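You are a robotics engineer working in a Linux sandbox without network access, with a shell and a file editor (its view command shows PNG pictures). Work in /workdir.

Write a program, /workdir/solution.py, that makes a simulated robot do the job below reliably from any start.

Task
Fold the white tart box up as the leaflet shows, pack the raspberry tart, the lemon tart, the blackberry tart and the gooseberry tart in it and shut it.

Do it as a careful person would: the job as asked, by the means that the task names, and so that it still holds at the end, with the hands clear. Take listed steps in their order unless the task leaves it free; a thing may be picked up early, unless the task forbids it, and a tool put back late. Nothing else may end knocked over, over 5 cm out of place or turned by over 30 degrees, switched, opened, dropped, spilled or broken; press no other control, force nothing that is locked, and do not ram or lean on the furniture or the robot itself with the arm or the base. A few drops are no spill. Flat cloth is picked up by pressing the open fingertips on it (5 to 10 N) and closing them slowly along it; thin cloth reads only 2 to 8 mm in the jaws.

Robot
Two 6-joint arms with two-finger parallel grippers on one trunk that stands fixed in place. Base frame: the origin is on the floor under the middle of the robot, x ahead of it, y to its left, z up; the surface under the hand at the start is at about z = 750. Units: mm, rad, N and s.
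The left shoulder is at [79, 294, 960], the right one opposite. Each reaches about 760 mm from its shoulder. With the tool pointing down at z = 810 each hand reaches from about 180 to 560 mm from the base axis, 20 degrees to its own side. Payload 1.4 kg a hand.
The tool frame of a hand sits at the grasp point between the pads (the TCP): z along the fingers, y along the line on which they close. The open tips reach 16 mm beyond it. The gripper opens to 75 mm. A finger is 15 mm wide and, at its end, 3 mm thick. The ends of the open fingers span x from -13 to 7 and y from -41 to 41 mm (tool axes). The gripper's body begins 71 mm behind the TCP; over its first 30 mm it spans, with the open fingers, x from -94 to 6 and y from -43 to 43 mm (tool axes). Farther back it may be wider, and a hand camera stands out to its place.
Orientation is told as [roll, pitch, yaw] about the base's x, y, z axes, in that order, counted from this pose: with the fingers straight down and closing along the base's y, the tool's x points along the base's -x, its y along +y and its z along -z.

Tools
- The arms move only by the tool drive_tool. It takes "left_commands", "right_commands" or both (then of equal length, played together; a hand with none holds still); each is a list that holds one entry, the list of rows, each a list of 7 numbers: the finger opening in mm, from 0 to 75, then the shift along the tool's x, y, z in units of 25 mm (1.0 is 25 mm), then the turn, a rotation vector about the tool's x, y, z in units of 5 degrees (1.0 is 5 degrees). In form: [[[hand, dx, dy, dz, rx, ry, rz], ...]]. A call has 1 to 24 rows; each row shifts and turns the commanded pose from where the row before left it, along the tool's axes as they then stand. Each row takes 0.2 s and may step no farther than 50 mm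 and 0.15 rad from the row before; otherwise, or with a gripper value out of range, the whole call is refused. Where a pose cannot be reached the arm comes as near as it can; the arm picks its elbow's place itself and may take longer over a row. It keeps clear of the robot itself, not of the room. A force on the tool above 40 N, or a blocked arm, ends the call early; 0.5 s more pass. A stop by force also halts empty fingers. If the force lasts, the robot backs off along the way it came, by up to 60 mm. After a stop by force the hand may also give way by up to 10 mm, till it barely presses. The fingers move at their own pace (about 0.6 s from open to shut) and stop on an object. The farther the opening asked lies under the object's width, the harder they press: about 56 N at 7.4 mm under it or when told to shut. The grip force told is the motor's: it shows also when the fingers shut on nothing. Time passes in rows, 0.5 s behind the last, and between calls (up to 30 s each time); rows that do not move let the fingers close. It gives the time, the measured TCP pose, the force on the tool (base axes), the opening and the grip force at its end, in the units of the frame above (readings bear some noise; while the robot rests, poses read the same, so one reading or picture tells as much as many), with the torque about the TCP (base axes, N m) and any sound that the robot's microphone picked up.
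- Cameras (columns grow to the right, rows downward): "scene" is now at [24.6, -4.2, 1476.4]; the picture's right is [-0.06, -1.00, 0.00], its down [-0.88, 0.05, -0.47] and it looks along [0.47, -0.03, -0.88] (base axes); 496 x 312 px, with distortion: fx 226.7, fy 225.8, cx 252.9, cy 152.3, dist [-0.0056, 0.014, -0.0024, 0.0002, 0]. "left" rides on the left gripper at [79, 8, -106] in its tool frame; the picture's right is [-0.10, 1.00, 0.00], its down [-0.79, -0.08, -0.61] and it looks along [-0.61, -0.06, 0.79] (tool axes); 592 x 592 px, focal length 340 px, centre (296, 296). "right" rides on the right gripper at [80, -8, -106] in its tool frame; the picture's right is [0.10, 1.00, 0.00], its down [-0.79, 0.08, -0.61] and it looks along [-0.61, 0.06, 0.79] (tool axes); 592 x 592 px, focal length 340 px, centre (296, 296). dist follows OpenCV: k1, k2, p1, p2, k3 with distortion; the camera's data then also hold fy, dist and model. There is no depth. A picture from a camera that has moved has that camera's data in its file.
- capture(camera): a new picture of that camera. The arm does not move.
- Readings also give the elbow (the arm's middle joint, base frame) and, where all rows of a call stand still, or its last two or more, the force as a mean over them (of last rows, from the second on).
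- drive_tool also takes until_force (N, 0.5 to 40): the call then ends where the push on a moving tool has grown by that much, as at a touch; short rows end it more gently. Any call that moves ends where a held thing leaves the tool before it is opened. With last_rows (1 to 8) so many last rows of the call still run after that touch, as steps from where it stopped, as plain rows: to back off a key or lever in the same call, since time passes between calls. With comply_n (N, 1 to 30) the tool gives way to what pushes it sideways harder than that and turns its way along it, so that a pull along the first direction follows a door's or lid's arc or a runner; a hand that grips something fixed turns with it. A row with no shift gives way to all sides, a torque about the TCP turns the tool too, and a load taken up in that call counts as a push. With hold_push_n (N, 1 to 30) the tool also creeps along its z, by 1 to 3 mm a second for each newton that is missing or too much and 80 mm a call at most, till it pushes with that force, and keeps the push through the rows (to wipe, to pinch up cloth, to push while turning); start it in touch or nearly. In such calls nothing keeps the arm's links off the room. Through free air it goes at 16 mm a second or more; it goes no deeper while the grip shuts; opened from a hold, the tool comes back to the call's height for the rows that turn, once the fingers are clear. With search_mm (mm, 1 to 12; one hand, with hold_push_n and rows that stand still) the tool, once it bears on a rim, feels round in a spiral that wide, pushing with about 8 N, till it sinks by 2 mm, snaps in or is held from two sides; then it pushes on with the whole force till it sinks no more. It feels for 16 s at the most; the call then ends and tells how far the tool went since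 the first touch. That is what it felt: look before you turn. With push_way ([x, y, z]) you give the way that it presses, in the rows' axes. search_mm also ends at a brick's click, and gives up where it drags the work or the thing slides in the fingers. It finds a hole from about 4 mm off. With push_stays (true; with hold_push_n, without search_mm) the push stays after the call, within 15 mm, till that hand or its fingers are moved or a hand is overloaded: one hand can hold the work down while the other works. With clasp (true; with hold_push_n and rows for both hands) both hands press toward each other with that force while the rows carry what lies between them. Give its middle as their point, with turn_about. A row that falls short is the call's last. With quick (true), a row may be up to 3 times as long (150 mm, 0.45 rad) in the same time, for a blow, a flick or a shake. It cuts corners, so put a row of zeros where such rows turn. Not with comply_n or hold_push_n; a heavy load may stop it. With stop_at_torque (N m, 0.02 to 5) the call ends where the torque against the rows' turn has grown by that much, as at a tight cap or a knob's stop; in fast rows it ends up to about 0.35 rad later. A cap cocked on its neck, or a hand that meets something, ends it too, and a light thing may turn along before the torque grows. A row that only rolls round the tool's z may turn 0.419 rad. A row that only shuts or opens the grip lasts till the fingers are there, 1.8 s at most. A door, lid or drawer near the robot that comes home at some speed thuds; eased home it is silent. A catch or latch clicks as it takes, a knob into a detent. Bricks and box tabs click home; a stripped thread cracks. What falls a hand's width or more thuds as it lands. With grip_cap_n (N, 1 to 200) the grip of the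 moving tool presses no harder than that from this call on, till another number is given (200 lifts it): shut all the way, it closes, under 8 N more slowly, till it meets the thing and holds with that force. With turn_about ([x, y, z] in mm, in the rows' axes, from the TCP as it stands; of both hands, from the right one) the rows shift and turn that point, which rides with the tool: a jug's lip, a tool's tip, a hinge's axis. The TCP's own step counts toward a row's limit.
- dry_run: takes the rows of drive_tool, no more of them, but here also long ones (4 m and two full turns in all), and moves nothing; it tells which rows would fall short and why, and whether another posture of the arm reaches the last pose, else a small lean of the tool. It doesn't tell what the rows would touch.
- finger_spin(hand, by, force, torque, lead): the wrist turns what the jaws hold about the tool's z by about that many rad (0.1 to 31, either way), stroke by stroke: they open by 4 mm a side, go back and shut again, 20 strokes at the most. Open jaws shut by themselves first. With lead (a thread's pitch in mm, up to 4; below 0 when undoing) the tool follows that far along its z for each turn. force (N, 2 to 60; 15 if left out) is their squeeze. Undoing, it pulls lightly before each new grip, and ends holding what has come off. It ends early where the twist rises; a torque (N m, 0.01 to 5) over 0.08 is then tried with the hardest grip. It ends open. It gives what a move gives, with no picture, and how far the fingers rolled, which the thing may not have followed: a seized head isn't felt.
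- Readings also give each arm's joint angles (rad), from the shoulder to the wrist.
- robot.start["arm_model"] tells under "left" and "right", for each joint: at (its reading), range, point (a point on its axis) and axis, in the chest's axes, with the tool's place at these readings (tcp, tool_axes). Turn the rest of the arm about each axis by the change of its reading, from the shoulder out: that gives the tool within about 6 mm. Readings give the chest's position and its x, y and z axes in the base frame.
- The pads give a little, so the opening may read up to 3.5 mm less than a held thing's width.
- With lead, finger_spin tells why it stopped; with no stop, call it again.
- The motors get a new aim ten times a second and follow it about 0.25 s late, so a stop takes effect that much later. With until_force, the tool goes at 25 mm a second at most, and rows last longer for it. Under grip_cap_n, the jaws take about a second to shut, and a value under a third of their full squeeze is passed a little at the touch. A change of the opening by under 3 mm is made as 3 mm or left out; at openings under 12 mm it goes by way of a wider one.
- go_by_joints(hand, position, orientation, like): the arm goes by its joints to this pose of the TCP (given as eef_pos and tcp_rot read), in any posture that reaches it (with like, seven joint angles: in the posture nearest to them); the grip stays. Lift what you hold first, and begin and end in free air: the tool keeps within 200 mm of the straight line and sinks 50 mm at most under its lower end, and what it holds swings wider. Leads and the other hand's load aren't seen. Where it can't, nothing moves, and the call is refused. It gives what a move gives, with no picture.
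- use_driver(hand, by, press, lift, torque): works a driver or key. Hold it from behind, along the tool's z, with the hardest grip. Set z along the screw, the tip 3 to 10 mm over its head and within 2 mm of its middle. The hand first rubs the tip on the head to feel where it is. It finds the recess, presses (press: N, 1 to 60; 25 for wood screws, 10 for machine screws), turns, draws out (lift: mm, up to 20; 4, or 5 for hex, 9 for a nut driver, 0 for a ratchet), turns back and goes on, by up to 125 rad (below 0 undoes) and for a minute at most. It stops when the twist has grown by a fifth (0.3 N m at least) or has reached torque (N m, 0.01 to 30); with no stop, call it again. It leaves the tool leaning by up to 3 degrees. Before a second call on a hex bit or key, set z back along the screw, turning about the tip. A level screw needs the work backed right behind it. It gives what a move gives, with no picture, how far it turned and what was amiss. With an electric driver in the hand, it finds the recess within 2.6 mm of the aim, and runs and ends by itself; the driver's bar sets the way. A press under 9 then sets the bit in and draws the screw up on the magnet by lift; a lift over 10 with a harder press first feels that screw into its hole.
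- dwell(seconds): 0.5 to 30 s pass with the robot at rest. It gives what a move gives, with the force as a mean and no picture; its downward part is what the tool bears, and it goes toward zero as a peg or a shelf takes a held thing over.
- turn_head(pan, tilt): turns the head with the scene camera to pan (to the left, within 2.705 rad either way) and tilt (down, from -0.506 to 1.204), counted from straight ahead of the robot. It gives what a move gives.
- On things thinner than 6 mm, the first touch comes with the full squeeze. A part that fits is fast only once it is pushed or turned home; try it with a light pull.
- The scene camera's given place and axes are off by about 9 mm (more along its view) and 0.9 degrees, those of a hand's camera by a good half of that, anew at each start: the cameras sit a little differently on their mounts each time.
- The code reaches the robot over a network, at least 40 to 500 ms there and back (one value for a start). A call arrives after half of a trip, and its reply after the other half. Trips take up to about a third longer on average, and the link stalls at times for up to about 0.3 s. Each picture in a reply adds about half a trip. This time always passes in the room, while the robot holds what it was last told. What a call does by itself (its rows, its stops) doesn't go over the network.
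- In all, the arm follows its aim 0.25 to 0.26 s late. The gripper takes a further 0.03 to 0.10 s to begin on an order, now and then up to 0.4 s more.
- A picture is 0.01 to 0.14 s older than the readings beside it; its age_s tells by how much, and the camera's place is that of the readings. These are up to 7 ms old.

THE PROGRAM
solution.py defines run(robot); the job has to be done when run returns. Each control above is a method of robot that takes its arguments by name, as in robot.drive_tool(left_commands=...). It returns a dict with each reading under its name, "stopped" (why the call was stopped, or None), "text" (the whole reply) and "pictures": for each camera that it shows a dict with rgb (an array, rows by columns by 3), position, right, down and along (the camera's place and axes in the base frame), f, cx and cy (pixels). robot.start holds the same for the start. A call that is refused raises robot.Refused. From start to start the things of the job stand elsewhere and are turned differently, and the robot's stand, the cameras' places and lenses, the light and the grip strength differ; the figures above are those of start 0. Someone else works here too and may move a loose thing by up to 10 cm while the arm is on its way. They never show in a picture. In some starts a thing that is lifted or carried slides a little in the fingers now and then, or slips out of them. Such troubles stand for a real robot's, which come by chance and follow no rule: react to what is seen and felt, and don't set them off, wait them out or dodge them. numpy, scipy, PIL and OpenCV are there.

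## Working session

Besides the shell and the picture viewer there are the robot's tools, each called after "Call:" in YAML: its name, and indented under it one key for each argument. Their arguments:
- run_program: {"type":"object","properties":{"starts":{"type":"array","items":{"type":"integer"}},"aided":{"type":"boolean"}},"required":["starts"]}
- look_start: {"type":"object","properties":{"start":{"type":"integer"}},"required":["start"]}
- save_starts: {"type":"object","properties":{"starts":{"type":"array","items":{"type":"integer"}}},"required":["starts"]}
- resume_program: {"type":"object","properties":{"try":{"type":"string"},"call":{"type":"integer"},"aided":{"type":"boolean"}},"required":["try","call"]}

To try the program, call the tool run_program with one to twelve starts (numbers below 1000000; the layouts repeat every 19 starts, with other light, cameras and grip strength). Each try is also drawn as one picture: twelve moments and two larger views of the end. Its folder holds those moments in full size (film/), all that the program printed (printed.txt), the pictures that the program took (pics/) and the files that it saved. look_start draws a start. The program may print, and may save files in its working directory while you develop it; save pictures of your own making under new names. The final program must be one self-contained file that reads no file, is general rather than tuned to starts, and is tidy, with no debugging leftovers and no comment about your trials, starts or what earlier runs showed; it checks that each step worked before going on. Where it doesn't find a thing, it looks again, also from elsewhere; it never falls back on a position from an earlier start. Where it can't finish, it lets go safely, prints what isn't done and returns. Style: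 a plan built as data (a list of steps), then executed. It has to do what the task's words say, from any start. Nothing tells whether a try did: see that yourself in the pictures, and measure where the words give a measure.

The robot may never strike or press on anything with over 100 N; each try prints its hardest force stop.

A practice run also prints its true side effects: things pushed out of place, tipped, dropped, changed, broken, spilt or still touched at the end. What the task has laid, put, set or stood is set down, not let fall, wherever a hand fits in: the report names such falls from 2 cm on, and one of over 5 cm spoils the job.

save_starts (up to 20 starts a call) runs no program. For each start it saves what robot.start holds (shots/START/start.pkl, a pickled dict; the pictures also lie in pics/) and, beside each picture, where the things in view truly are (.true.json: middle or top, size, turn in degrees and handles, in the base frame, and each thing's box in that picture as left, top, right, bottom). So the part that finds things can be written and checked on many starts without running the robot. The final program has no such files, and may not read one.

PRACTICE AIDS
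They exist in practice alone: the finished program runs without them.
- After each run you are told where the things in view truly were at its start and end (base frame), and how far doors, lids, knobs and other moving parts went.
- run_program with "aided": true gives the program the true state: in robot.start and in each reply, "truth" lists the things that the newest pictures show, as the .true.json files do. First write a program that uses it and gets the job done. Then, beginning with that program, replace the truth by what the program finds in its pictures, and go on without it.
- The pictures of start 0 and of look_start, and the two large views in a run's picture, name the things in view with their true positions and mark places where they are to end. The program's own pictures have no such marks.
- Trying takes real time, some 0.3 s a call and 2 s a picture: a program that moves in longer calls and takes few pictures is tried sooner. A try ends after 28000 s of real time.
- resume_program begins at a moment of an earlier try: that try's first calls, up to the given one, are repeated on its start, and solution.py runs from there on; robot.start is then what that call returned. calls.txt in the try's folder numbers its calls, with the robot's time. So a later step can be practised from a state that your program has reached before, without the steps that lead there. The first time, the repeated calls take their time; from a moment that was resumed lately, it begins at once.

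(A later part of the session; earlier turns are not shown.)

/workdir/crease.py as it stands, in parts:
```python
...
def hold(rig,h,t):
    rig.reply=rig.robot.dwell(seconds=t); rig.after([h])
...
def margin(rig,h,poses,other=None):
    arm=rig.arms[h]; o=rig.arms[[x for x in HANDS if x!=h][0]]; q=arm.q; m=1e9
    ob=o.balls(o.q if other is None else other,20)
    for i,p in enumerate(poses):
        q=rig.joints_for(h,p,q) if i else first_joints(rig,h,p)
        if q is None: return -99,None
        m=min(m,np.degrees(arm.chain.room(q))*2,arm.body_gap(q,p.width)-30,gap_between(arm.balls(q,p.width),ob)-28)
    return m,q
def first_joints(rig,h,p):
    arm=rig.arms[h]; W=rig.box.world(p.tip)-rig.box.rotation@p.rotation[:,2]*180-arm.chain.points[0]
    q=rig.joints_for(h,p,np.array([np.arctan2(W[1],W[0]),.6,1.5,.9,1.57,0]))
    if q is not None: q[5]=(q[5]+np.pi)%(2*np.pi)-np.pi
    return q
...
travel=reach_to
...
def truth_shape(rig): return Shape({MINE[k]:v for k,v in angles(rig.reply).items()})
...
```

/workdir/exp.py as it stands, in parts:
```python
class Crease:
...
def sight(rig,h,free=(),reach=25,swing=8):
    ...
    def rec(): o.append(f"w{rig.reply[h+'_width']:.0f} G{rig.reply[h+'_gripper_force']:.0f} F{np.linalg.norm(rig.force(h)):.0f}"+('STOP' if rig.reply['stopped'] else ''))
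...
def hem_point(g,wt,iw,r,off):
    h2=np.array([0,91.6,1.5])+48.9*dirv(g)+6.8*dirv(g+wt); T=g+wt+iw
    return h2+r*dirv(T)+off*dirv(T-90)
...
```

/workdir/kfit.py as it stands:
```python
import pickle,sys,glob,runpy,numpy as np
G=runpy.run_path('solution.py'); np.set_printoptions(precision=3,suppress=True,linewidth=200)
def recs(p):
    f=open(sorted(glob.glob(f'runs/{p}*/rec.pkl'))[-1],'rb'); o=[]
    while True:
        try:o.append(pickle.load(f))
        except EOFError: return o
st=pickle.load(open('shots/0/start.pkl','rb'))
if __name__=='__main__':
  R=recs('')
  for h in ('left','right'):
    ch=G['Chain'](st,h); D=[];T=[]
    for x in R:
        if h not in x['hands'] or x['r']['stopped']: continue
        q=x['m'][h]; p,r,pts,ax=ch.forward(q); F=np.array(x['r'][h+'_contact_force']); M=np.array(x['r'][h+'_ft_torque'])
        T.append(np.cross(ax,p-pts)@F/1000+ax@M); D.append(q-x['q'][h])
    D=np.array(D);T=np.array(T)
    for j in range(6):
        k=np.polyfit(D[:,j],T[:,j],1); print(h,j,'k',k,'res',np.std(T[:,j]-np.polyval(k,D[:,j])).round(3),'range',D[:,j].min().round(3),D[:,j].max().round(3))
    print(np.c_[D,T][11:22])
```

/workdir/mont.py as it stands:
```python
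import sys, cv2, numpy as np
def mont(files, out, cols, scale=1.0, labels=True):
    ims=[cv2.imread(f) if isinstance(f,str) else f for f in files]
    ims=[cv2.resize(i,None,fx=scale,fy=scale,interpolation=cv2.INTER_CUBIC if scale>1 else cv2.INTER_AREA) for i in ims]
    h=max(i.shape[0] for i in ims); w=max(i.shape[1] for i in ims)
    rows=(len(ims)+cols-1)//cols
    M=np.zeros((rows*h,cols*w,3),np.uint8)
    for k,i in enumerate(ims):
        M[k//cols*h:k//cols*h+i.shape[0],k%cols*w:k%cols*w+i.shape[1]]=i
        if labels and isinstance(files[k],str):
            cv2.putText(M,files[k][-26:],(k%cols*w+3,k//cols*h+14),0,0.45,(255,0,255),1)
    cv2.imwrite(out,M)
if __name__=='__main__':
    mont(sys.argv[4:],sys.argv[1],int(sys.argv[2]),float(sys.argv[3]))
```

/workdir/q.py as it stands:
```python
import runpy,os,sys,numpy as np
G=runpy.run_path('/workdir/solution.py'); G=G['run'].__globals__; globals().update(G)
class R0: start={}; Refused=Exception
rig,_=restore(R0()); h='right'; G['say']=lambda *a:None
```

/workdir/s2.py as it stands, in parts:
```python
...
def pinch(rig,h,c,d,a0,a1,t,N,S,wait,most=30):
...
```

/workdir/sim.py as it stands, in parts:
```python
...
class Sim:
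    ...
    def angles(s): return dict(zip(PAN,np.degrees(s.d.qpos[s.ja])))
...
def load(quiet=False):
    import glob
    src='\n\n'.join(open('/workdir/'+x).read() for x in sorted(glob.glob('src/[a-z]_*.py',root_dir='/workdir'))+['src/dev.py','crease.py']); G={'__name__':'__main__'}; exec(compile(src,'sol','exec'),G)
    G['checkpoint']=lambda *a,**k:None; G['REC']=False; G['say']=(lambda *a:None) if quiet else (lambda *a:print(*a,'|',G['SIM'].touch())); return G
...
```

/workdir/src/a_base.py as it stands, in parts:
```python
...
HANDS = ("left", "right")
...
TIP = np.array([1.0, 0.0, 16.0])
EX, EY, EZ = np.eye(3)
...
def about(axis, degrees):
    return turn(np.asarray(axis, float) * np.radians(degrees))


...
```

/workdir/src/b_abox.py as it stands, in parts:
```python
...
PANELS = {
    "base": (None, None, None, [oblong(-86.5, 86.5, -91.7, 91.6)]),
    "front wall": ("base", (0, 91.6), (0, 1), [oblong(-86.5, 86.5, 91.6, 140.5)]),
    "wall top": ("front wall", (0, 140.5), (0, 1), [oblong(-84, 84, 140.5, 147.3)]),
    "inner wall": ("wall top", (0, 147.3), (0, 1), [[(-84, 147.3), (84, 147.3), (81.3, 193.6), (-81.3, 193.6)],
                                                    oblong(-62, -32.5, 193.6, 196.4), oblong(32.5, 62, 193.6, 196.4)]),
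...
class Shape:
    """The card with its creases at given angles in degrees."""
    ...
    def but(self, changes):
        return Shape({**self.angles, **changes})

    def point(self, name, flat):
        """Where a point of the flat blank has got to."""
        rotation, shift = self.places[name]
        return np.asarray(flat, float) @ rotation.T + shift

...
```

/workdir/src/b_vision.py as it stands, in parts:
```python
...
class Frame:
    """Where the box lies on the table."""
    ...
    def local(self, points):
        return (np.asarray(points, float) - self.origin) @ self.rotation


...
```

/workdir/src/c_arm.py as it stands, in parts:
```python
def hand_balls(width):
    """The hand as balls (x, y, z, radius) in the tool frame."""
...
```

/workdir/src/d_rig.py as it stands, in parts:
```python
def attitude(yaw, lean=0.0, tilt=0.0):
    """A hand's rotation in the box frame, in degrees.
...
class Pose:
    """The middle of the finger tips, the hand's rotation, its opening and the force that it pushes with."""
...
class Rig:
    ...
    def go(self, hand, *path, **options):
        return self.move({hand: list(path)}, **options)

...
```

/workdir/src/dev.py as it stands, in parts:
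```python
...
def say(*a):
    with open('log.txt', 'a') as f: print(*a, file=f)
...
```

```bash
cd /workdir
cat > t7.py <<'E'
import pickle,sys,glob,numpy as np
exec(open('q.py').read())
for run,ns in (('057',range(225,240)),('058',range(225,245)),('063',range(225,245)),('064',range(228,245)),('068',range(228,238)),('069',range(232,239))):
    f=open(glob.glob(f'runs/{run}*/rec.pkl')[0],'rb')
    while True:
        try: e=pickle.load(f)
        except EOFError: break
        A=angles(e['r'])
        if e['n'] in ns and 'IW' in A and 'FW' in A and 'WT' in A and A['FW']+A['WT']+A['IW']>245:
            g,w,i=A['FW'],A['WT'],A['IW']; p=hem_point(g,w,i,49.1,0); h2=hem_point(g,w,i,0,0)
            print(run,e['n'],g,w,i,'T',round(g+w+i,1),'tab',p[1:].round(2).tolist(),'h2',h2[1:].round(2).tolist(),'w',e['r']['left_width'],A.get('NFe'),A.get('NS'))
E
python3 t7.py
```

```text
057 230 90.5 39.8 124.3 T 254.6 tab [73.74, 8.25] h2 [86.78, 55.58] w 14.1 89.9 86.9
057 231 90.6 53.9 123.6 T 268.1 tab [83.92, 5.27] h2 [85.55, 54.35] w 8.7 90.0 87.4
057 232 90.6 56.6 122.1 T 269.3 tab [84.77, 4.98] h2 [85.37, 54.08] w 8.4 90.0 87.7
057 233 90.0 47.5 119.8 T 257.3 tab [75.79, 7.1] h2 [86.59, 54.99] w 14.4 89.6 87.7
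058 233 90.6 57.3 121.7 T 269.6 tab [84.98, 4.91] h2 [85.33, 54.01] w 8.4 90.0 87.7
058 234 90.5 59.8 119.6 T 269.9 tab [85.18, 4.67] h2 [85.27, 53.77] w 10.3 90.0 87.9
063 233 90.5 49.6 121.1 T 261.2 tab [78.44, 6.24] h2 [85.96, 54.76] w 12.2 90.0 87.7
063 234 90.6 56.9 121.7 T 269.2 tab [84.67, 4.96] h2 [85.35, 54.05] w 8.4 90.0 87.8
063 235 90.5 59.8 119.6 T 269.9 tab [85.18, 4.67] h2 [85.27, 53.77] w 10.6 90.0 87.9
063 236 90.5 60.3 119.1 T 269.9 tab [85.15, 4.62] h2 [85.24, 53.72] w 13.7 90.0 88.0
063 237 90.5 60.6 118.9 T 270.0 tab [85.22, 4.58] h2 [85.22, 53.68] w 16.7 90.0 88.0
063 238 90.5 60.6 118.9 T 270.0 tab [85.22, 4.58] h2 [85.22, 53.68] w 20.5 90.0 88.0
063 239 90.5 60.6 118.9 T 270.0 tab [85.22, 4.58] h2 [85.22, 53.68] w 20.5 90.0 88.0
063 240 90.5 59.8 119.7 T 270.0 tab [85.27, 4.67] h2 [85.27, 53.77] w 12.9 90.0 88.0
063 241 90.5 59.5 119.9 T 269.9 tab [85.2, 4.7] h2 [85.28, 53.8] w 8.4 90.0 87.9
063 242 89.7 51.6 116.1 T 257.4 tab [75.84, 6.73] h2 [86.55, 54.65] w 15.2 89.6 87.9
064 228 90.4 48.1 121.5 T 260.0 tab [77.64, 6.55] h2 [86.17, 54.9] w 12.9 89.9 87.6
064 230 90.4 48.1 121.5 T 260.0 tab [77.64, 6.55] h2 [86.17, 54.9] w 12.9 89.9 87.6
064 231 90.1 49.4 119.5 T 259.0 tab [76.98, 6.62] h2 [86.34, 54.82] w 13.7 89.7 87.7
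064 232 90.2 55.1 118.8 T 264.1 tab [80.79, 5.43] h2 [85.84, 54.27] w 11.0 89.8 87.8
064 233 89.6 70.0 106.3 T 265.9 tab [82.06, 3.79] h2 [85.57, 52.77] w 11.0 89.6 88.3
064 234 89.6 70.0 106.3 T 265.9 tab [82.06, 3.79] h2 [85.57, 52.77] w 11.0 89.6 88.3
064 235 89.7 66.9 108.2 T 264.8 tab [81.17, 4.2] h2 [85.62, 53.1] w 11.0 89.6 88.3
064 236 89.3 62.0 107.6 T 258.9 tab [76.78, 5.48] h2 [86.23, 53.66] w 14.4 89.6 88.3
068 229 88.6 87.9 75.1 T 251.6 tab [70.51, 4.21] h2 [86.01, 50.8] w 36.5 89.6 91.5
068 230 88.6 87.9 75.1 T 251.6 tab [70.51, 4.21] h2 [86.01, 50.8] w 26.6 89.6 91.5
068 231 88.6 88.0 75.1 T 251.7 tab [70.59, 4.17] h2 [86.01, 50.79] w 26.6 89.6 91.5
068 232 90.5 73.7 95.2 T 259.4 tab [75.6, 3.99] h2 [84.63, 52.25] w 15.2 90.2 90.4
068 233 90.5 69.0 111.0 T 270.5 tab [85.23, 3.68] h2 [84.8, 52.78] w 9.1 90.0 90.5
068 234 90.5 69.0 111.0 T 270.5 tab [85.23, 3.68] h2 [84.8, 52.78] w 9.1 90.0 90.5
068 235 89.6 75.9 92.6 T 258.1 tab [75.23, 4.06] h2 [85.36, 52.1] w 16.7 89.6 90.1
069 232 88.6 88.0 75.1 T 251.7 tab [70.59, 4.17] h2 [86.01, 50.79] w 27.0 89.6 91.5
069 233 88.6 87.8 75.4 T 251.8 tab [70.67, 4.17] h2 [86.01, 50.81] w 27.4 89.6 91.5
069 234 88.6 87.4 76.0 T 252.0 tab [70.84, 4.16] h2 [86.01, 50.86] w 27.4 89.6 91.5
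069 235 88.6 86.7 77.0 T 252.3 tab [71.09, 4.17] h2 [86.02, 50.94] w 27.7 89.6 91.5
069 236 88.6 85.8 78.3 T 252.7 tab [71.43, 4.17] h2 [86.03, 51.05] w 27.7 89.6 91.5
069 237 90.5 83.4 72.2 T 246.1 tab [64.52, 6.23] h2 [84.41, 51.12] w 26.6 90.0 90.1
```

```bash
cd /workdir && ./x 068 233 <<'E'
h='left'; m=rig.goals[h]
for S in (25,15,10,7,5):
    rig.go(h,m,rest=5,grip_cap_n=S)
rig.go(h,m.but(width=16),rest=2,grip_cap_n=200); rig.go(h,m.but(width=60),rest=2); rig.go(h,rig.goals[h].but(shift=EZ*80),speed=12); sight(rig,'left')
E
```

```text
runs/068_start14/ck_at_233.pkl
fake ok
```

Call:
resume_program:
  try: "068_start14"
  call: 233
  aided: true

```text
start 14: the program ran to its end; ended at 571 s after 9 calls; force stops 0; side effects: tart box is still touched; picture: runs/070_start14/film.png
truly, at the start (base frame, mm): white tart box middle [350.0, -206.0, 751.0], turned 161.0 degrees; raspberry tart middle [378.0, 179.0, 763.0], turned -114.0 degrees; white tart box inside top [349.0, -208.0, 753.0], turned 161.0 degrees; lemon tart middle [343.0, 100.0, 763.0], turned -114.0 degrees; blackberry tart middle [456.0, 145.0, 763.0], turned -114.0 degrees; gooseberry tart middle [422.0, 66.0, 763.0], turned -114.0 degrees; small baking sheet middle [400.0, 123.0, 755.0], turned -114.0 degrees; white tart box right front ear middle [284.0, -59.0, 751.0], turned to -0.0 degrees (shut 90.0, open 0.0); white tart box right side middle [245.0, -170.0, 751.0], turned to 0.0 degrees (shut 90.0, open 0.0); white tart box front wall middle [388.0, -96.0, 751.0], turned to -0.0 degrees (shut 90.0, open 0.0); white tart box wall top middle [397.0, -70.0, 751.0], turned to -0.0 degrees (shut 90.0, open 0.0); white tart box inner wall middle [406.0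, -44.0, 751.0], turned to 0.0 degrees (shut 90.0, open 0.0); white tart box right back ear middle [207.0, -279.0, 751.0], turned to 0.0 degrees (shut 90.0, open 0.0); white tart box left front ear middle [493.0, -131.0, 751.0], turned to -0.0 degrees (shut 90.0, open 0.0); white tart box left side middle [455.0, -242.0, 751.0], turned to 0.0 degrees (shut 90.0, open 0.0); white tart box back wall middle [312.0, -316.0, 751.0], turned to -0.0 degrees (shut 90.0, open 0.0)
truly, at the end (base frame, mm): white tart box middle [379.0, -184.0, 751.0], turned 170.0 degrees; white tart box inside top [379.0, -186.0, 753.0], turned 170.0 degrees; lemon tart middle [343.0, 100.0, 763.0], turned -114.0 degrees; gooseberry tart middle [422.0, 66.0, 763.0], turned -114.0 degrees; white tart box wall top middle [394.0, -97.0, 801.0], turned to 80.4 degrees (shut 90.0, open 0.0); white tart box back wall middle [360.0, -299.0, 751.0], turned to 0.0 degrees (shut 90.0, open 0.0); white tart box right back ear middle [306.0, -265.0, 776.0], turned to 81.4 degrees (shut 90.0, open 0.0); white tart box left back ear middle [422.0, -284.0, 775.0], turned to 82.2 degrees (shut 90.0, open 0.0); white tart box inner wall middle [393.0, -100.0, 777.0], turned to 98.6 degrees (shut 90.0, open 0.0); white tart box front wall middle [394.0, -93.0, 776.0], turned to 89.5 degrees (shut 90.0, open 0.0); white tart box right side middle [294.0, -170.0, 776.0], turned to 90.4 degrees (shut 90.0, open 0.0); white tart box left side middle [464.0, -198.0, 776.0], turned to 91.2 degrees (shut 90.0, open 0.0); white tart box lid middle [342.0, -408.0, 751.0], turned to -0.0 degrees (shut 90.0, open 0.0); white tart box right lid wing middle [241.0, -395.0, 752.0], turned to 0.5 degrees (shut 90.0, open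 0.0); white tart box left lid wing middle [441.0, -428.0, 752.0], turned to 1.0 degrees (shut 90.0, open 0.0); small baking sheet middle [400.0, 123.0, 755.0], turned -114.0 degrees
truly, parts that move: white tart box right front ear turns from 90 (shut) to 0 (open) degrees: -0 at the start, -0 to 90.2 on the way, 89.6 at the end; white tart box right side turns from 90 (shut) to 0 (open) degrees: 0 at the start, 0 to 91.5 on the way, 90.4 at the end; white tart box front wall turns from 90 (shut) to 0 (open) degrees: -0 at the start, -0 to 90.5 on the way, 89.5 at the end; white tart box wall top turns from 90 (shut) to 0 (open) degrees: -0 at the start, -0 to 88 on the way, 80.4 at the end; white tart box inner wall turns from 90 (shut) to 0 (open) degrees: 0 at the start, 0 to 111 on the way, 98.6 at the end; white tart box right back ear turns from 90 (shut) to 0 (open) degrees: 0 at the start, 0 to 81.5 on the way, 81.4 at the end; white tart box left front ear turns from 90 (shut) to 0 (open) degrees: -0 at the start, -0 to -0 on the way, -0 at the end; white tart box left side turns from 90 (shut) to 0 (open) degrees: 0 at the start, 0 to 91.5 on the way, 91.2 at the end
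```

```bash
cd /workdir && cat > hem.py <<'E'
import pickle,sys,glob,numpy as np
exec(open('q.py').read())
f=open(sorted(glob.glob('runs/*/rec.pkl'))[-1],'rb')
while True:
    try: e=pickle.load(f)
    except EOFError: break
    A=angles(e['r']); r=e['r']
    if 'IW' in A and 'FW' in A and 'WT' in A:
        g,w,i=A['FW'],A['WT'],A['IW']; p=hem_point(g,w,i,49.8,0); h2=hem_point(g,w,i,0,0)
        print(e['n'],g,w,i,'T',round(g+w+i,1),'tab',p[1:].round(2).tolist(),'h2',h2[1:].round(2).tolist(),'w',r['left_width'],'G',r['left_gripper_force'],np.round(r['left_contact_force']).tolist(),r['stopped'] or '',[l for l in r['text'].split('\n') if 'click' in l or 'sound' in l])
E
python3 hem.py
```

```text
234 90.5 69.2 110.8 T 270.5 tab [85.23, 2.96] h2 [84.8, 52.76] w 9.1 G 27.6 [5.0, -3.0, 5.0]  []
235 90.5 69.4 110.7 T 270.6 tab [85.31, 2.94] h2 [84.79, 52.74] w 9.5 G 16.9 [1.0, -1.0, 4.0]  []
236 90.5 70.6 109.5 T 270.6 tab [85.26, 2.8] h2 [84.74, 52.6] w 9.5 G 11.4 [4.0, -5.0, 3.0]  []
237 90.4 71.2 108.9 T 270.5 tab [85.24, 2.75] h2 [84.81, 52.55] w 9.9 G 6.4 [-4.0, 8.0, 2.0]  []
238 90.4 71.4 108.7 T 270.5 tab [85.23, 2.72] h2 [84.8, 52.52] w 9.9 G 6.5 [-5.0, 6.0, 2.0]  []
239 89.5 79.7 99.3 T 268.5 tab [84.04, 1.89] h2 [85.35, 51.67] w 16.0 G 0.0 [0.0, 0.0, 0.0]  []
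240 89.5 80.4 98.6 T 268.5 tab [84.03, 1.81] h2 [85.33, 51.59] w 60.4 G 0.1 [1.0, -0.0, -1.0]  ['heard: click, click']
241 89.5 80.4 98.6 T 268.5 tab [84.03, 1.81] h2 [85.33, 51.59] w 60.4 G 0.1 [-1.0, -0.0, -3.0]  []
```

```bash
cd /workdir
cat >> crease.py <<'E'
def piece_table():
    T=[]
    for name,panel in PANELS.items():
        for piece in panel[3]:
            a=np.array(piece,float); e=np.roll(a,-1,0)-a; n=np.c_[e[:,1],-e[:,0]]/np.linalg.norm(e,axis=1)[:,None]
            n*=np.sign(((a-a.mean(0))*n).sum(1))[:,None]; T.append((name,n,(a*n).sum(1)))
    return T
PIECES=piece_table()
def card_gap(shape,p,skip=(),who=False):
    b=hand_balls(p.width+3); c=(b[:,:3]-TIP)@p.rotation.T+p.tip; o=[((c[:,2]-b[:,3]).min(),'table')]
    for name,n,d in PIECES:
        if name in skip: continue
        R,s=shape.places[name]; l=(c-s)@R; out=np.maximum((l[:,:2]@n.T-d).max(1),0)
        o.append(((np.hypot(out,np.maximum(np.abs(l[:,2]-1.5)-1.5,0))-b[:,3]).min(),name))
    return min(o) if who else min(o)[0]
class Grip:
    def __init__(s,panel,along,depth,lean,flip):
        _,p,u,_=PANELS[panel]; s.panel=panel; u=np.r_[u,0.]; a=np.cross(u,EZ); s.args=(along,depth,lean,flip)
        s.tip=np.r_[p,1.5]+a*along+u*depth; z=-(u*np.cos(np.radians(lean))+a*np.sin(np.radians(lean))); y=EZ*(-1 if flip else 1); s.R=np.c_[np.cross(y,z),y,z]
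    def on(s,shape,w=0,back=0):
        R=shape.places[s.panel][0]; return Pose(shape.point(s.panel,s.tip-s.R[:,2]*back),R@s.R,w)
def rate(rig,h,g,shapes,other=None):
    P=[g.on(shapes[0],40,60)]+[g.on(s) for s in shapes]+[g.on(shapes[-1],30,50)]
    c=min(card_gap(s,p,(g.panel,),True) for s,p in zip([shapes[0]]+shapes+[shapes[-1]],P))
    if c[0]<-12: return -99,c
    return margin(rig,h,P,other)[0],c
E
cat > t8.py <<'E'
exec(open('q.py').read())
import itertools,time
up={'near side':90,'far side':90,'near front ear':90,'far front ear':90,'near back ear':84,'far back ear':84,'front wall':90,'wall top':85,'inner wall':95}
def search(panel,pre,alongs,A0,As,top,leans):
    o=[]
    for al,lam,f,A in itertools.product(alongs,leans,(0,1),As):
        g=Grip(panel,al,22,lam,f); S=Shape({**up,**pre})
        shapes=[S.but({'back wall':A0})]+[S.but({'back wall':A,panel:t}) for t in (0,50,100,130,top)]+[S.but({'back wall':48,panel:88})]
        m,c=rate(rig,'right',g,shapes,qL)
        o.append((min(m,30,3*c[0]+15),round(m),round(c[0]),c[1],al,lam,f,A))
    o.sort(reverse=True); print(' ',panel,[x[1:] for x in o[:3]])
for pl in ((380,-185,-10),(380,-100,-10),(380,-100,15),(400,-250,0)):
    rig.box=Frame(pl[0],pl[1],np.radians(pl[2])); print(pl)
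    qL=first_joints(rig,'left',Pose([0,88,25],about(EY,20)@attitude(0),0))
    if qL is None: qL=rig.arms['left'].q
    search('near wing',{},(0,-30),35,(50,70,88),155,(-75,-60,-45,-30))
    search('far wing',{'near wing':90},(0,30),48,(50,70,88),155,(75,60,45,30))
    search('flap',{'near wing':90,'far wing':90},(-30,0,30),48,(20,35,50),160,(-60,-45,-30,0,30,45,60))
    search('flap',{},(-45,0,45),35,(20,35,50),160,(-75,-60,-45,-30,30,45,60,75))
E
./x 070 241 <<'E'
pass
E
time python3 t8.py
```

```text
runs/070_start14/ck_at_241.pkl
fake ok
(380, -185, -10)
  near wing [(-2, -12, 'flap', -30, -75, 0, 50), (-23, -9, 'flap', -30, -45, 0, 50), (-42, -9, 'flap', -30, -30, 0, 50)]
  far wing [(-99, 1, 'near wing', 30, 30, 0, 88), (-99, 1, 'near wing', 30, 30, 0, 70), (-99, 1, 'near wing', 30, 30, 0, 50)]
  flap [(-52, -7, 'lid', -30, 30, 0, 20), (-54, -12, 'near side', 30, 30, 0, 50), (-56, -7, 'lid', 0, 30, 0, 50)]
  flap [(-30, -7, 'near wing', 45, 30, 0, 35), (-45, -7, 'lid', -45, 30, 0, 20), (-53, -9, 'near side', 45, 30, 0, 50)]
(380, -100, -10)
  near wing [(-19, -12, 'flap', -30, -75, 0, 50), (-51, -9, 'flap', -30, -30, 0, 50), (-51, -9, 'flap', -30, -45, 0, 50)]
  far wing [(-75, -12, 'flap', 30, 75, 1, 50), (-99, 1, 'near wing', 30, 30, 0, 88), (-99, 1, 'near wing', 30, 30, 0, 70)]
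  flap [(-25, -11, 'lid', 0, 45, 0, 35), (-41, -7, 'lid', 30, 30, 0, 20), (-44, -11, 'lid', 0, 45, 0, 50)]
  flap [(-25, -11, 'lid', 0, 45, 0, 35), (-29, -7, 'near wing', 45, 30, 0, 20), (-44, -11, 'lid', 0, 45, 0, 50)]
(380, -100, 15)
  near wing [(-23, -12, 'flap', -30, -75, 0, 50), (-32, -12, 'flap', -30, -75, 0, 70), (-50, -9, 'flap', -30, -45, 0, 50)]
  far wing [(-99, 1, 'near wing', 30, 30, 0, 88), (-99, 1, 'near wing', 30, 30, 0, 70), (-99, 1, 'near wing', 30, 30, 0, 50)]
  flap [(-47, -11, 'lid', -30, 45, 0, 20), (-58, -7, 'lid', 30, 30, 0, 20), (-62, -11, 'lid', 0, 45, 0, 20)]
  flap [(-39, -11, 'lid', -45, 45, 0, 20), (-62, -7, 'near wing', 45, 30, 0, 20), (-62, -11, 'lid', 0, 45, 0, 20)]
(400, -250, 0)
  near wing [(-44, -9, 'flap', -30, -45, 0, 70), (-51, -12, 'flap', -30, -75, 0, 70), (-51, -12, 'flap', -30, -75, 0, 50)]
  far wing [(-99, 1, 'near wing', 30, 30, 0, 88), (-99, 1, 'near wing', 30, 30, 0, 70), (-99, 1, 'near wing', 30, 30, 0, 50)]
  flap [(-82, -11, 'lid', -30, 45, 0, 35), (-89, -10, 'near wing', 30, 60, 1, 20), (-94, -7, 'lid', 0, 30, 0, 35)]
  flap [(-75, -11, 'lid', -45, 45, 0, 35), (-95, -12, 'near wing', 45, 60, 1, 20), (-95, -11, 'near wing', 45, 45, 0, 20)]
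real	0m16.588s
user	0m16.738s
sys	0m0.044s
```

```bash
cd /workdir && cat > t8.py <<'E'
exec(open('q.py').read())
import itertools,time
up={'near side':90,'far side':90,'near front ear':90,'far front ear':90,'near back ear':84,'far back ear':84,'front wall':90,'wall top':85,'inner wall':95}
def options(panel,pre,alongs,As,top,leans,t0=45,skip=()):
    o=[]
    for al,lam,f,A in itertools.product(alongs,leans,(0,1),As):
        g=Grip(panel,al,26,lam,f); S=Shape({**up,**pre})
        shapes=[S.but({'back wall':min(A,50),panel:t0})]+[S.but({'back wall':A,panel:t}) for t in (80,120,top)]+[S.but({'back wall':min(A,50),panel:88})]
        P=[g.on(shapes[0],40,50)]+[g.on(s) for s in shapes]+[g.on(shapes[-1],30,45)]
        c=min(card_gap(s,p,(g.panel,),True) for s,p in zip([shapes[0]]+shapes+[shapes[-1]],P))
        if c[0]>-8 or (c[1] in skip and c[0]>-13): o.append(((al,lam,f,A,round(c[0])),P))
    return o
O={'near wing':options('near wing',{},(-40,0),(10,30,50,70,88),153,(-80,-60,-40,-20,0,20,40),skip=('flap',)),
   'far wing':options('far wing',{},(40,0),(10,30,50,70,88),153,(80,60,40,20,0,-20,-40),skip=('flap',)),
   'flap':options('flap',{'near wing':90,'far wing':90},(-30,0,30),(5,25,50),150,(-60,-40,-20,0,20,40,60),skip=('near wing','far wing'))}
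print({k:len(v) for k,v in O.items()})
far={h:first_joints(rig,h,Pose(rig.box.local([230,500*s,930]),rig.box.rotation.T@attitude(0),75)) for h,s in (('left',1),('right',-1))}
for th in eval(sys.argv[1]):
  for x,y in ((360,-100),(450,-100),(360,-230),(450,-230)):
    rig.box=Frame(x,y,np.radians(th)); t=f'{x},{y},{th}:'
    for k,o in O.items():
        b=max((min(margin(rig,h,P,far['left' if h=='right' else 'right'])[0],40)+a[-1],h[0],a) for a,P in o for h in (HANDS if y>-150 else ['right']))
        t+=f'  {k[:4]} {b[0]:.0f} {b[1]}{b[2]}'.replace(', ',',') if b[0]>-15 else f'  {k[:4]} -'
    print(t,flush=True)
E
(python3 t8.py "(-90,-60,-30,0)" > /tmp/a.txt & python3 t8.py "(30,60,90,180)" > /tmp/b.txt; wait); cat /tmp/a.txt /tmp/b.txt
```

```text
{'near wing': 109, 'far wing': 109, 'flap': 90}
360,-100,-90:  near 0 r(-40,-80,1,70,-3)  far  9 r(0,40,0,50,5)  flap -
450,-100,-90:  near 27 r(-40,-80,1,70,-3)  far  37 r(40,80,0,70,-3)  flap 8 l(0,40,0,25,7)
360,-230,-90:  near 18 r(-40,-80,1,70,-3)  far  6 r(0,40,0,70,5)  flap -
450,-230,-90:  near 37 r(-40,-80,1,70,-3)  far  28 r(0,20,0,30,6)  flap -
360,-100,-60:  near 11 r(-40,-60,1,50,-5)  far  16 r(0,60,0,70,-6)  flap -
450,-100,-60:  near 34 r(0,-60,1,50,-6)  far  37 r(40,80,0,70,-3)  flap -1 l(-30,60,0,50,-1)
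360,-230,-60:  near 6 r(0,-20,1,50,6)  far  17 r(40,80,0,70,-3)  flap -
450,-230,-60:  near 30 r(0,-40,1,50,5)  far  36 r(40,80,0,70,-3)  flap -
360,-100,-30:  near 9 r(-40,-40,1,50,5)  far  21 r(40,80,0,70,-3)  flap -10 r(0,-20,0,5,-12)
450,-100,-30:  near 37 r(-40,-80,1,70,-3)  far  14 r(40,80,0,70,-3)  flap 11 r(30,0,0,5,7)
360,-230,-30:  near -10 r(-40,-80,0,50,-11)  far  -14 r(40,80,1,70,-11)  flap 5 r(-30,20,0,25,-2)
450,-230,-30:  near 8 r(0,-60,1,50,-6)  far  -  flap 20 r(-30,40,0,25,3)
360,-100,0:  near -4 r(-40,-80,0,50,-11)  far  -  flap 47 r(0,20,0,5,7)
450,-100,0:  near -  far  -  flap 47 r(30,20,0,5,7)
360,-230,0:  near -  far  -  flap 2 r(-30,40,0,5,3)
450,-230,0:  near -  far  -  flap 43 r(-30,40,0,5,3)
{'near wing': 109, 'far wing': 109, 'flap': 90}
360,-100,30:  near -  far  -  flap 19 r(0,40,0,5,7)
450,-100,30:  near -  far  -  flap 24 r(-30,60,0,5,-1)
360,-230,30:  near -2 r(-40,40,0,10,5)  far  -  flap -
450,-230,30:  near -  far  -  flap 5 r(-30,60,0,25,-1)
360,-100,60:  near -  far  -  flap -9 r(30,60,1,25,-10)
450,-100,60:  near -  far  -  flap -8 r(-30,60,0,50,-1)
360,-230,60:  near 36 r(-40,40,0,10,5)  far  -  flap -
450,-230,60:  near 22 r(-40,40,0,30,5)  far  -  flap 0 r(-30,60,1,50,-13)
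360,-100,90:  near 43 r(-40,40,0,10,5)  far  9 r(0,-40,1,30,-3)  flap -
450,-100,90:  near 29 r(0,40,0,30,-3)  far  -  flap -
360,-230,90:  near 46 r(0,20,0,10,6)  far  45 r(40,-40,1,10,5)  flap -
450,-230,90:  near 45 r(-40,40,0,30,5)  far  45 r(40,-40,1,30,5)  flap -
360,-100,180:  near -15 l(-40,-80,1,50,-3)  far  37 l(40,80,0,50,-3)  flap 29 l(30,-40,1,5,3)
450,-100,180:  near -  far  26 l(40,80,0,50,-3)  flap 45 l(0,-40,1,5,7)
360,-230,180:  near -  far  -  flap -5 r(30,-60,1,5,-1)
450,-230,180:  near -  far  -  flap -5 r(-30,-60,1,5,-9)
```

```bash
cd /workdir && ls shots | head -30 | tr '\n' ' '; cat lay.py | head -30; python3 - <<'E'
import json,glob
t=json.load(open(glob.glob('shots/14/pics/*scene.true.json')[0]))
t=t if isinstance(t,list) else t.get('things',t)
for x in t:
    if 'tart box ' not in x['name']: print({k:v for k,v in x.items() if k not in ('box',)})
E
```

```text
0 1 10 11 12 13 14 15 16 17 18 2 3 4 5 6 7 8 9 from kfit import *
import cv2,json
from mont import mont
S=3.5
def ortho(v,z=750):
    x,y=np.meshgrid(np.arange(900,0,-S),np.arange(450,-800,-S),indexing='ij')
    p=v.project(np.stack([x,y,x*0+z],-1)).astype(np.float32)
    return cv2.remap(v.rgb,p[...,0],p[...,1],cv2.INTER_LINEAR)
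px=lambda x,y:(int((450-y)/S),int((900-x)/S))
if __name__=='__main__':
    ims=[]
    for s in range(19):
        st=pickle.load(open(f'shots/{s}/start.pkl','rb')); im=ortho(G['View'](st['pictures']['scene']))[...,::-1].copy()
        for y in (300,-300):
            cv2.circle(im,px(60,y),int(480/S),(255,0,0),1); cv2.circle(im,px(60,y),4,(255,0,0),-1)
        cv2.line(im,px(170,450),px(170,-800),(0,0,255),1); cv2.putText(im,str(s),(3,20),0,0.7,(255,0,255),2); ims.append(im)
    mont(ims,'v/a.png',5)
{'name': 'white tart box', 'centre': [350.0, -206.0, 751.0], 'size': [173.0, 183.0, 3.0], 'yaw': 161.0, 'tilt': 0, 'foot_top_z': [750.0, 753.0]}
{'name': 'raspberry tart', 'centre': [378.0, 179.0, 763.0], 'size': [53.0, 53.0, 19.0], 'yaw': -114.0, 'tilt': 0, 'foot_top_z': [754.0, 773.0]}
{'name': 'lemon tart', 'centre': [343.0, 100.0, 763.0], 'size': [53.0, 53.0, 19.0], 'yaw': -114.0, 'tilt': 0, 'foot_top_z': [754.0, 773.0]}
{'name': 'blackberry tart', 'centre': [456.0, 145.0, 763.0], 'size': [53.0, 53.0, 19.0], 'yaw': -114.0, 'tilt': 0, 'foot_top_z': [754.0, 773.0]}
{'name': 'gooseberry tart', 'centre': [422.0, 66.0, 763.0], 'size': [53.0, 53.0, 19.0], 'yaw': -114.0, 'tilt': 0, 'foot_top_z': [754.0, 773.0]}
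{'name': 'small baking sheet', 'centre': [400.0, 123.0, 755.0], 'size': [170.0, 170.0, 10.0], 'yaw': -114.0, 'tilt': 0, 'foot_top_z': [750.0, 760.0]}
```

```bash
cd /workdir && python3 lay.py && python3 -c "
import cv2; print(cv2.imread('v/a.png').shape)"
```

```text
(1032, 1790, 3)
```

View /workdir/v/a.png

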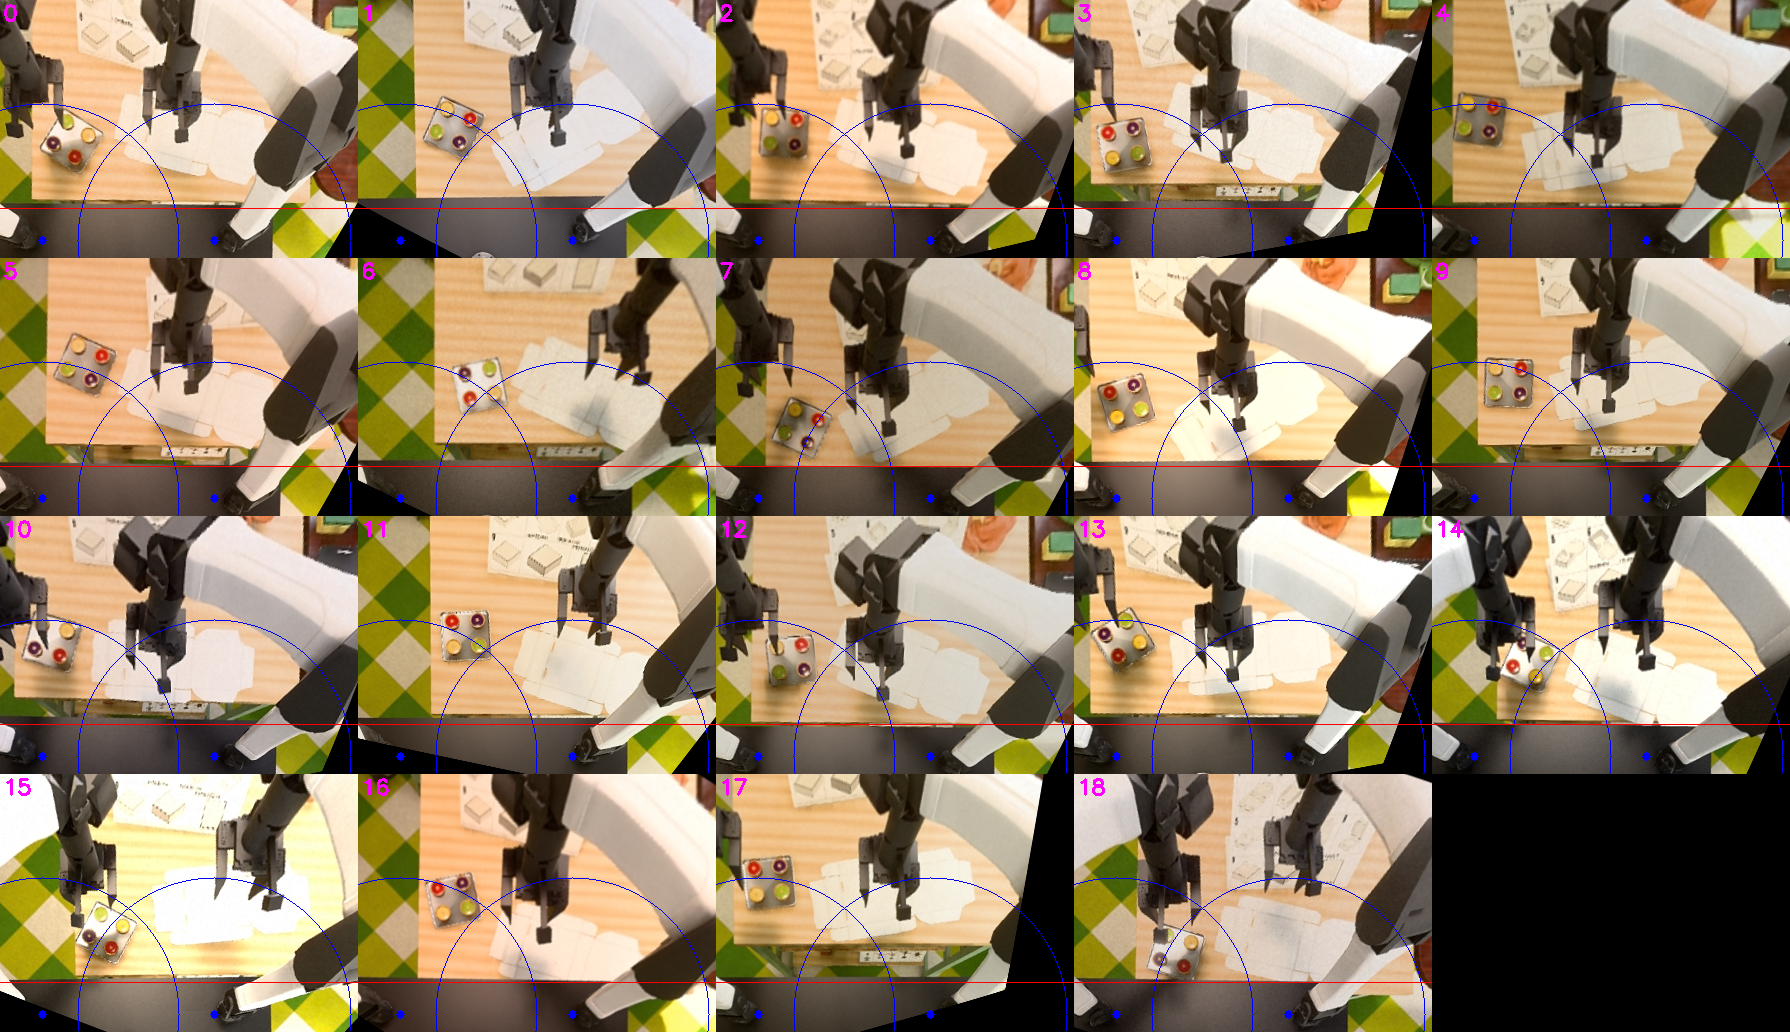

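```bash
cd /workdir && cat > t9.py <<'E'
exec(open('q.py').read())
import itertools,time
up={'near side':90,'far side':90,'near front ear':90,'far front ear':90,'near back ear':84,'far back ear':84,'front wall':90,'wall top':85,'inner wall':95}
def options(panel,pre,alongs,As,ts,leans,skip=()):
    o=[]
    for al,lam,f,A in itertools.product(alongs,leans,(0,1),As):
        g=Grip(panel,al,26,lam,f); S=Shape({**up,**pre})
        shapes=[S.but({'back wall':min(A,50),panel:ts[0]})]+[S.but({'back wall':A,panel:t}) for t in ts[1:-1]]+[S.but({'back wall':min(A,50),panel:ts[-1]})]
        P=[g.on(shapes[0],40,45)]+[g.on(s) for s in shapes]+[g.on(shapes[-1],30,40)]
        c=min(card_gap(s,p,(g.panel,),True) for s,p in zip([shapes[0]]+shapes+[shapes[-1]],P))
        if c[0]>-8 or (c[1] in skip and c[0]>-13): o.append(((al,lam,f,A,round(c[0])),P))
    return o
L=np.array((80,60,40,20,0,-20,-40)); As=(15,45,70,88)
O={'n1':options('near wing',{},(-35,),As,(30,70,105,60),-L,skip=('flap',)),'n2':options('near wing',{},(-35,),As,(85,120,153,88),-L,skip=('flap',)),
   'f1':options('far wing',{},(35,),As,(30,70,105,60),L,skip=('flap',)),'f2':options('far wing',{},(35,),As,(85,120,153,88),L,skip=('flap',))}
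far={h:first_joints(rig,h,Pose(rig.box.local([230,500*s,930]),rig.box.rotation.T@attitude(0),75)) for h,s in (('left',1),('right',-1))}
for th in eval(sys.argv[1]):
  for x,y in ((350,-130),(420,-130),(350,-230),(420,-230)):
    rig.box=Frame(x,y,np.radians(th)); t=f'{x},{y},{th}:'
    for k,o in O.items():
        b=max((min(margin(rig,'right',P,far['left'])[0],40)+min(a[-1],0)/2,a[1:]) for a,P in o)
        t+=f'  {k} {b[0]:.0f} {b[1]}'.replace(', ',',') if b[0]>-15 else f'  {k} -'
    print(t,flush=True)
E
(python3 t9.py "(-45,-25,-10)" > /tmp/a.txt & python3 t9.py "(5,20,40)" > /tmp/b.txt; wait); cat /tmp/a.txt /tmp/b.txt
```

```text
350,-130,-45:  n1 -5 (np.int64(-20),1,45,23)  n2 2 (np.int64(-20),1,45,6)  f1 32 (np.int64(80),0,70,20)  f2 38 (np.int64(80),0,70,-4)
420,-130,-45:  n1 5 (np.int64(-20),1,45,23)  n2 25 (np.int64(-40),1,45,5)  f1 40 (np.int64(80),0,70,20)  f2 38 (np.int64(80),0,70,-4)
350,-230,-45:  n1 -  n2 -3 (np.int64(-20),1,45,6)  f1 9 (np.int64(80),0,88,20)  f2 24 (np.int64(80),0,88,-4)
420,-230,-45:  n1 -11 (np.int64(-40),1,70,22)  n2 27 (np.int64(-80),1,70,-4)  f1 12 (np.int64(80),0,70,20)  f2 34 (np.int64(80),1,70,-11)
350,-130,-25:  n1 -  n2 10 (np.int64(-60),1,70,-6)  f1 8 (np.int64(80),0,70,20)  f2 29 (np.int64(80),0,88,-4)
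420,-130,-25:  n1 -4 (np.int64(-60),0,45,0)  n2 36 (np.int64(-80),1,70,-4)  f1 -3 (np.int64(80),0,70,20)  f2 34 (np.int64(40),1,15,-1)
350,-230,-25:  n1 -10 (np.int64(-80),0,45,-11)  n2 5 (np.int64(-80),0,45,-11)  f1 -  f2 20 (np.int64(40),1,45,-1)
420,-230,-25:  n1 21 (np.int64(-80),0,45,-11)  n2 14 (np.int64(-80),1,88,-4)  f1 -  f2 31 (np.int64(20),1,15,2)
350,-130,-10:  n1 -  n2 12 (np.int64(-80),0,45,-11)  f1 -  f2 30 (np.int64(40),1,15,-1)
420,-130,-10:  n1 28 (np.int64(-80),0,45,-11)  n2 21 (np.int64(-80),1,70,-4)  f1 -  f2 27 (np.int64(20),1,15,2)
350,-230,-10:  n1 22 (np.int64(-60),0,45,0)  n2 -4 (np.int64(-80),0,45,-11)  f1 -  f2 28 (np.int64(20),1,15,2)
420,-230,-10:  n1 27 (np.int64(-60),0,45,0)  n2 -6 (np.int64(-80),0,45,-11)  f1 -  f2 25 (np.int64(0),1,15,6)
350,-130,5:  n1 23 (np.int64(-60),0,45,0)  n2 1 (np.int64(-80),0,45,-11)  f1 -  f2 35 (np.int64(0),1,15,6)
420,-130,5:  n1 26 (np.int64(-40),0,45,22)  n2 -8 (np.int64(-80),0,45,-11)  f1 -  f2 18 (np.int64(0),0,15,6)
350,-230,5:  n1 36 (np.int64(-40),0,45,22)  n2 -  f1 -  f2 40 (np.int64(0),1,15,6)
420,-230,5:  n1 35 (np.int64(-20),0,45,23)  n2 -  f1 -  f2 32 (np.int64(-20),1,15,6)
350,-130,20:  n1 31 (np.int64(-40),0,45,22)  n2 -14 (np.int64(-80),0,70,-11)  f1 -  f2 26 (np.int64(0),1,15,6)
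420,-130,20:  n1 40 (np.int64(0),0,15,23)  n2 -  f1 -  f2 11 (np.int64(-20),0,15,-3)
350,-230,20:  n1 40 (np.int64(-20),0,45,23)  n2 -  f1 -  f2 40 (np.int64(0),1,45,6)
420,-230,20:  n1 40 (np.int64(0),0,15,23)  n2 -  f1 -  f2 31 (np.int64(-20),1,15,6)
350,-130,40:  n1 40 (np.int64(20),0,15,23)  n2 -  f1 -  f2 40 (np.int64(-20),1,15,6)
420,-130,40:  n1 40 (np.int64(20),0,15,23)  n2 -  f1 -  f2 30 (np.int64(-40),1,15,5)
350,-230,40:  n1 40 (np.int64(20),0,15,23)  n2 20 (np.int64(40),0,15,5)  f1 -  f2 40 (np.int64(0),1,70,6)
420,-230,40:  n1 40 (np.int64(20),0,15,23)  n2 -  f1 -  f2 40 (np.int64(0),1,70,6)
```

```bash
cd /workdir && cat >> crease.py <<'E'
def tip_box(rig,h,sx,sy,top,N=6):
    k='near side' if sx<0 else 'far side'; H=np.array([0,91.6*sy,1.5]); o=[]
    for al in (-40,0,40):
        for lam in (-40,-20,0,20,40):
            for f in (0,1):
                g=Grip(k,al,26,lam,f); p=g.on(rig.shape.but({k:90}))
                P=[Pose(H+about(EX,-t*sy)@(p.tip-H),about(EX,-t*sy)@p.rotation,0,-EZ*N*min(1,.4+t/25)) for t in np.linspace(0,top,int(top/5)+1)]
                c=min(card_gap(rig.shape,p.but(width=40),(k,)),card_gap(Shape({}),P[-1]))
                if c>3: m=margin(rig,h,[g.on(rig.shape,50,55)]+P[::3]+P[-1:])[0]; o.append((min(m,30,3*c)-abs(lam)/20-abs(al)/40,round(m),round(c),g.args,g,P))
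    *x,g,P=max(o,key=lambda x:x[0]); say('tip',x[1:])
    take(rig,h,g); rig.go(h,P[0],spin=3); rig.go(h,*P,spin=4,speed=10); hold(rig,h,8); rig.go(h,*P[::-1],spin=5,speed=15); return g
def take(rig,h,g,shape=None,w=50,back=55,z=110):
    shape=shape or rig.shape
    travel(rig,h,g.on(shape,w,back),z); sight(rig,h,reach=15,swing=5); rig.go(h,g.on(shape,w),speed=10); rig.go(h,g.on(shape,14),g.on(shape,0),rest=3,grip_cap_n=200)
def leave(rig,h,g,w=40,back=55):
    s=rig.shape; rig.go(h,g.on(s),g.on(s,14),g.on(s,w),g.on(s,w),g.on(s,w,back),speed=15)
def fold_options(rig,panel,alongs,As,t0,top,leans,skip=()):
    o=[]; S=rig.shape; A0=S.angles['back wall']
    for al in alongs:
      for lam in leans:
        for f in (0,1):
          for A in As:
            g=Grip(panel,al,26,lam,f)
            shapes=[S.but({panel:t0})]+[S.but({'back wall':A,panel:t}) for t in (80,120,top)]+[S.but({'back wall':min(A,50),panel:.64*(top-12)})]
            P=[g.on(shapes[0],50,45)]+[g.on(s) for s in shapes]+[g.on(shapes[-1],30,40)]
            c=min(card_gap(s,p,(g.panel,),True) for s,p in zip([S]+shapes+[shapes[-1]],P))
            if c[0]>-6 or (c[1] in skip and c[0]>-12): o.append((min(c[0],0),A,g,P))
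    return o
def choose(rig,h,o,other=None):
    r=[(min(m,25)+c,round(m),round(c),A,g.args,g) for c,A,g,P in o for m in [margin(rig,h,P,other)[0]]]; return max(r,key=lambda x:x[0])
E
cat > t10.py <<'E'
exec(open('q.py').read())
rig.shape=truth_shape(rig).but({'back wall':35,'near front ear':90,'far front ear':90})
L=np.arange(-80,41,20)
O={'n':fold_options(rig,'near wing',(-40,-10),(35,50,70,85),40,155,L,('flap',)),'f':fold_options(rig,'far wing',(40,10),(35,50,70,85),40,155,-L,('flap',))}
rig.shape=rig.shape.but({'near wing':90,'far wing':90,'back wall':45})
O['fl']=fold_options(rig,'flap',(-25,0,25),(5,25,45),40,150,np.arange(-60,61,20),('near wing','far wing'))
O['fl120']=fold_options(rig,'flap',(-25,0,25),(5,25,45),40,121,np.arange(-60,61,20),('near wing','far wing'))
far=first_joints(rig,'left',Pose(rig.box.local([230,500,930]),rig.box.rotation.T@attitude(0),75))
for pl in eval(sys.argv[1]):
    rig.box=Frame(pl[0],pl[1],np.radians(pl[2])); print(pl,*[f'{k}{choose(rig,"right",o,far)[1:-1]}'.replace('np.int64','').replace(' ','') for k,o in O.items()])
E
./x 070 241 <<'E'
pass
E
(python3 t10.py "[(400,-160,t) for t in (-70,-55,-40,-25,-10)]" > /tmp/a.txt & python3 t10.py "[(360,-160,t) for t in (-70,-55,-40,-25,-10)]" > /tmp/b.txt; wait); cat /tmp/a.txt /tmp/b.txt
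```

```text
runs/070_start14/ck_at_241.pkl
fake ok
(400, -160, -70) n(8,0,50,(-40,26,(-40),1)) f(18,0,50,(10,26,(40),0)) fl(-16,-5,25,(-25,26,(-40),0)) fl120(-5,0,25,(0,26,(20),1))
(400, -160, -55) n(8,0,35,(-40,26,(-20),1)) f(26,-4,50,(40,26,(80),0)) fl(-21,0,25,(25,26,(20),0)) fl120(-4,0,25,(0,26,(-20),0))
(400, -160, -40) n(-20,0,35,(-10,26,(0),1)) f(18,-4,70,(40,26,(80),0)) fl(18,-11,5,(-25,26,(0),0)) fl120(17,0,5,(-25,26,(0),0))
(400, -160, -25) n(-15,-11,35,(-40,26,(-80),0)) f(0,-11,35,(40,26,(80),1)) fl(16,0,5,(25,26,(0),0)) fl120(55,0,25,(-25,26,(20),0))
(400, -160, -10) n(8,-11,35,(-40,26,(-80),0)) f(-99,0,35,(40,26,(40),0)) fl(26,0,5,(-25,26,(40),0)) fl120(54,0,5,(-25,26,(20),0))
(360, -160, -70) n(8,-4,70,(-40,26,(-80),1)) f(1,0,50,(10,26,(20),0)) fl(-34,-1,25,(25,26,(-20),1)) fl120(-18,-2,25,(25,26,(20),1))
(360, -160, -55) n(-7,0,50,(-40,26,(-20),1)) f(24,-4,70,(40,26,(80),0)) fl(-20,-1,25,(-25,26,(20),0)) fl120(-8,-2,25,(-25,26,(-20),0))
(360, -160, -40) n(-19,0,35,(-40,26,(0),1)) f(14,-4,70,(40,26,(80),0)) fl(-10,-8,5,(-25,26,(-20),0)) fl120(1,0,25,(-25,26,(0),0))
(360, -160, -25) n(-47,0,35,(-40,26,(-20),1)) f(0,-11,35,(40,26,(80),1)) fl(15,-11,5,(-25,26,(0),0)) fl120(23,0,25,(-25,26,(20),0))
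(360, -160, -10) n(10,-11,50,(-40,26,(-80),0)) f(-34,-11,35,(40,26,(80),1)) fl(40,-1,5,(-25,26,(20),0)) fl120(34,0,5,(-25,26,(20),0))
```

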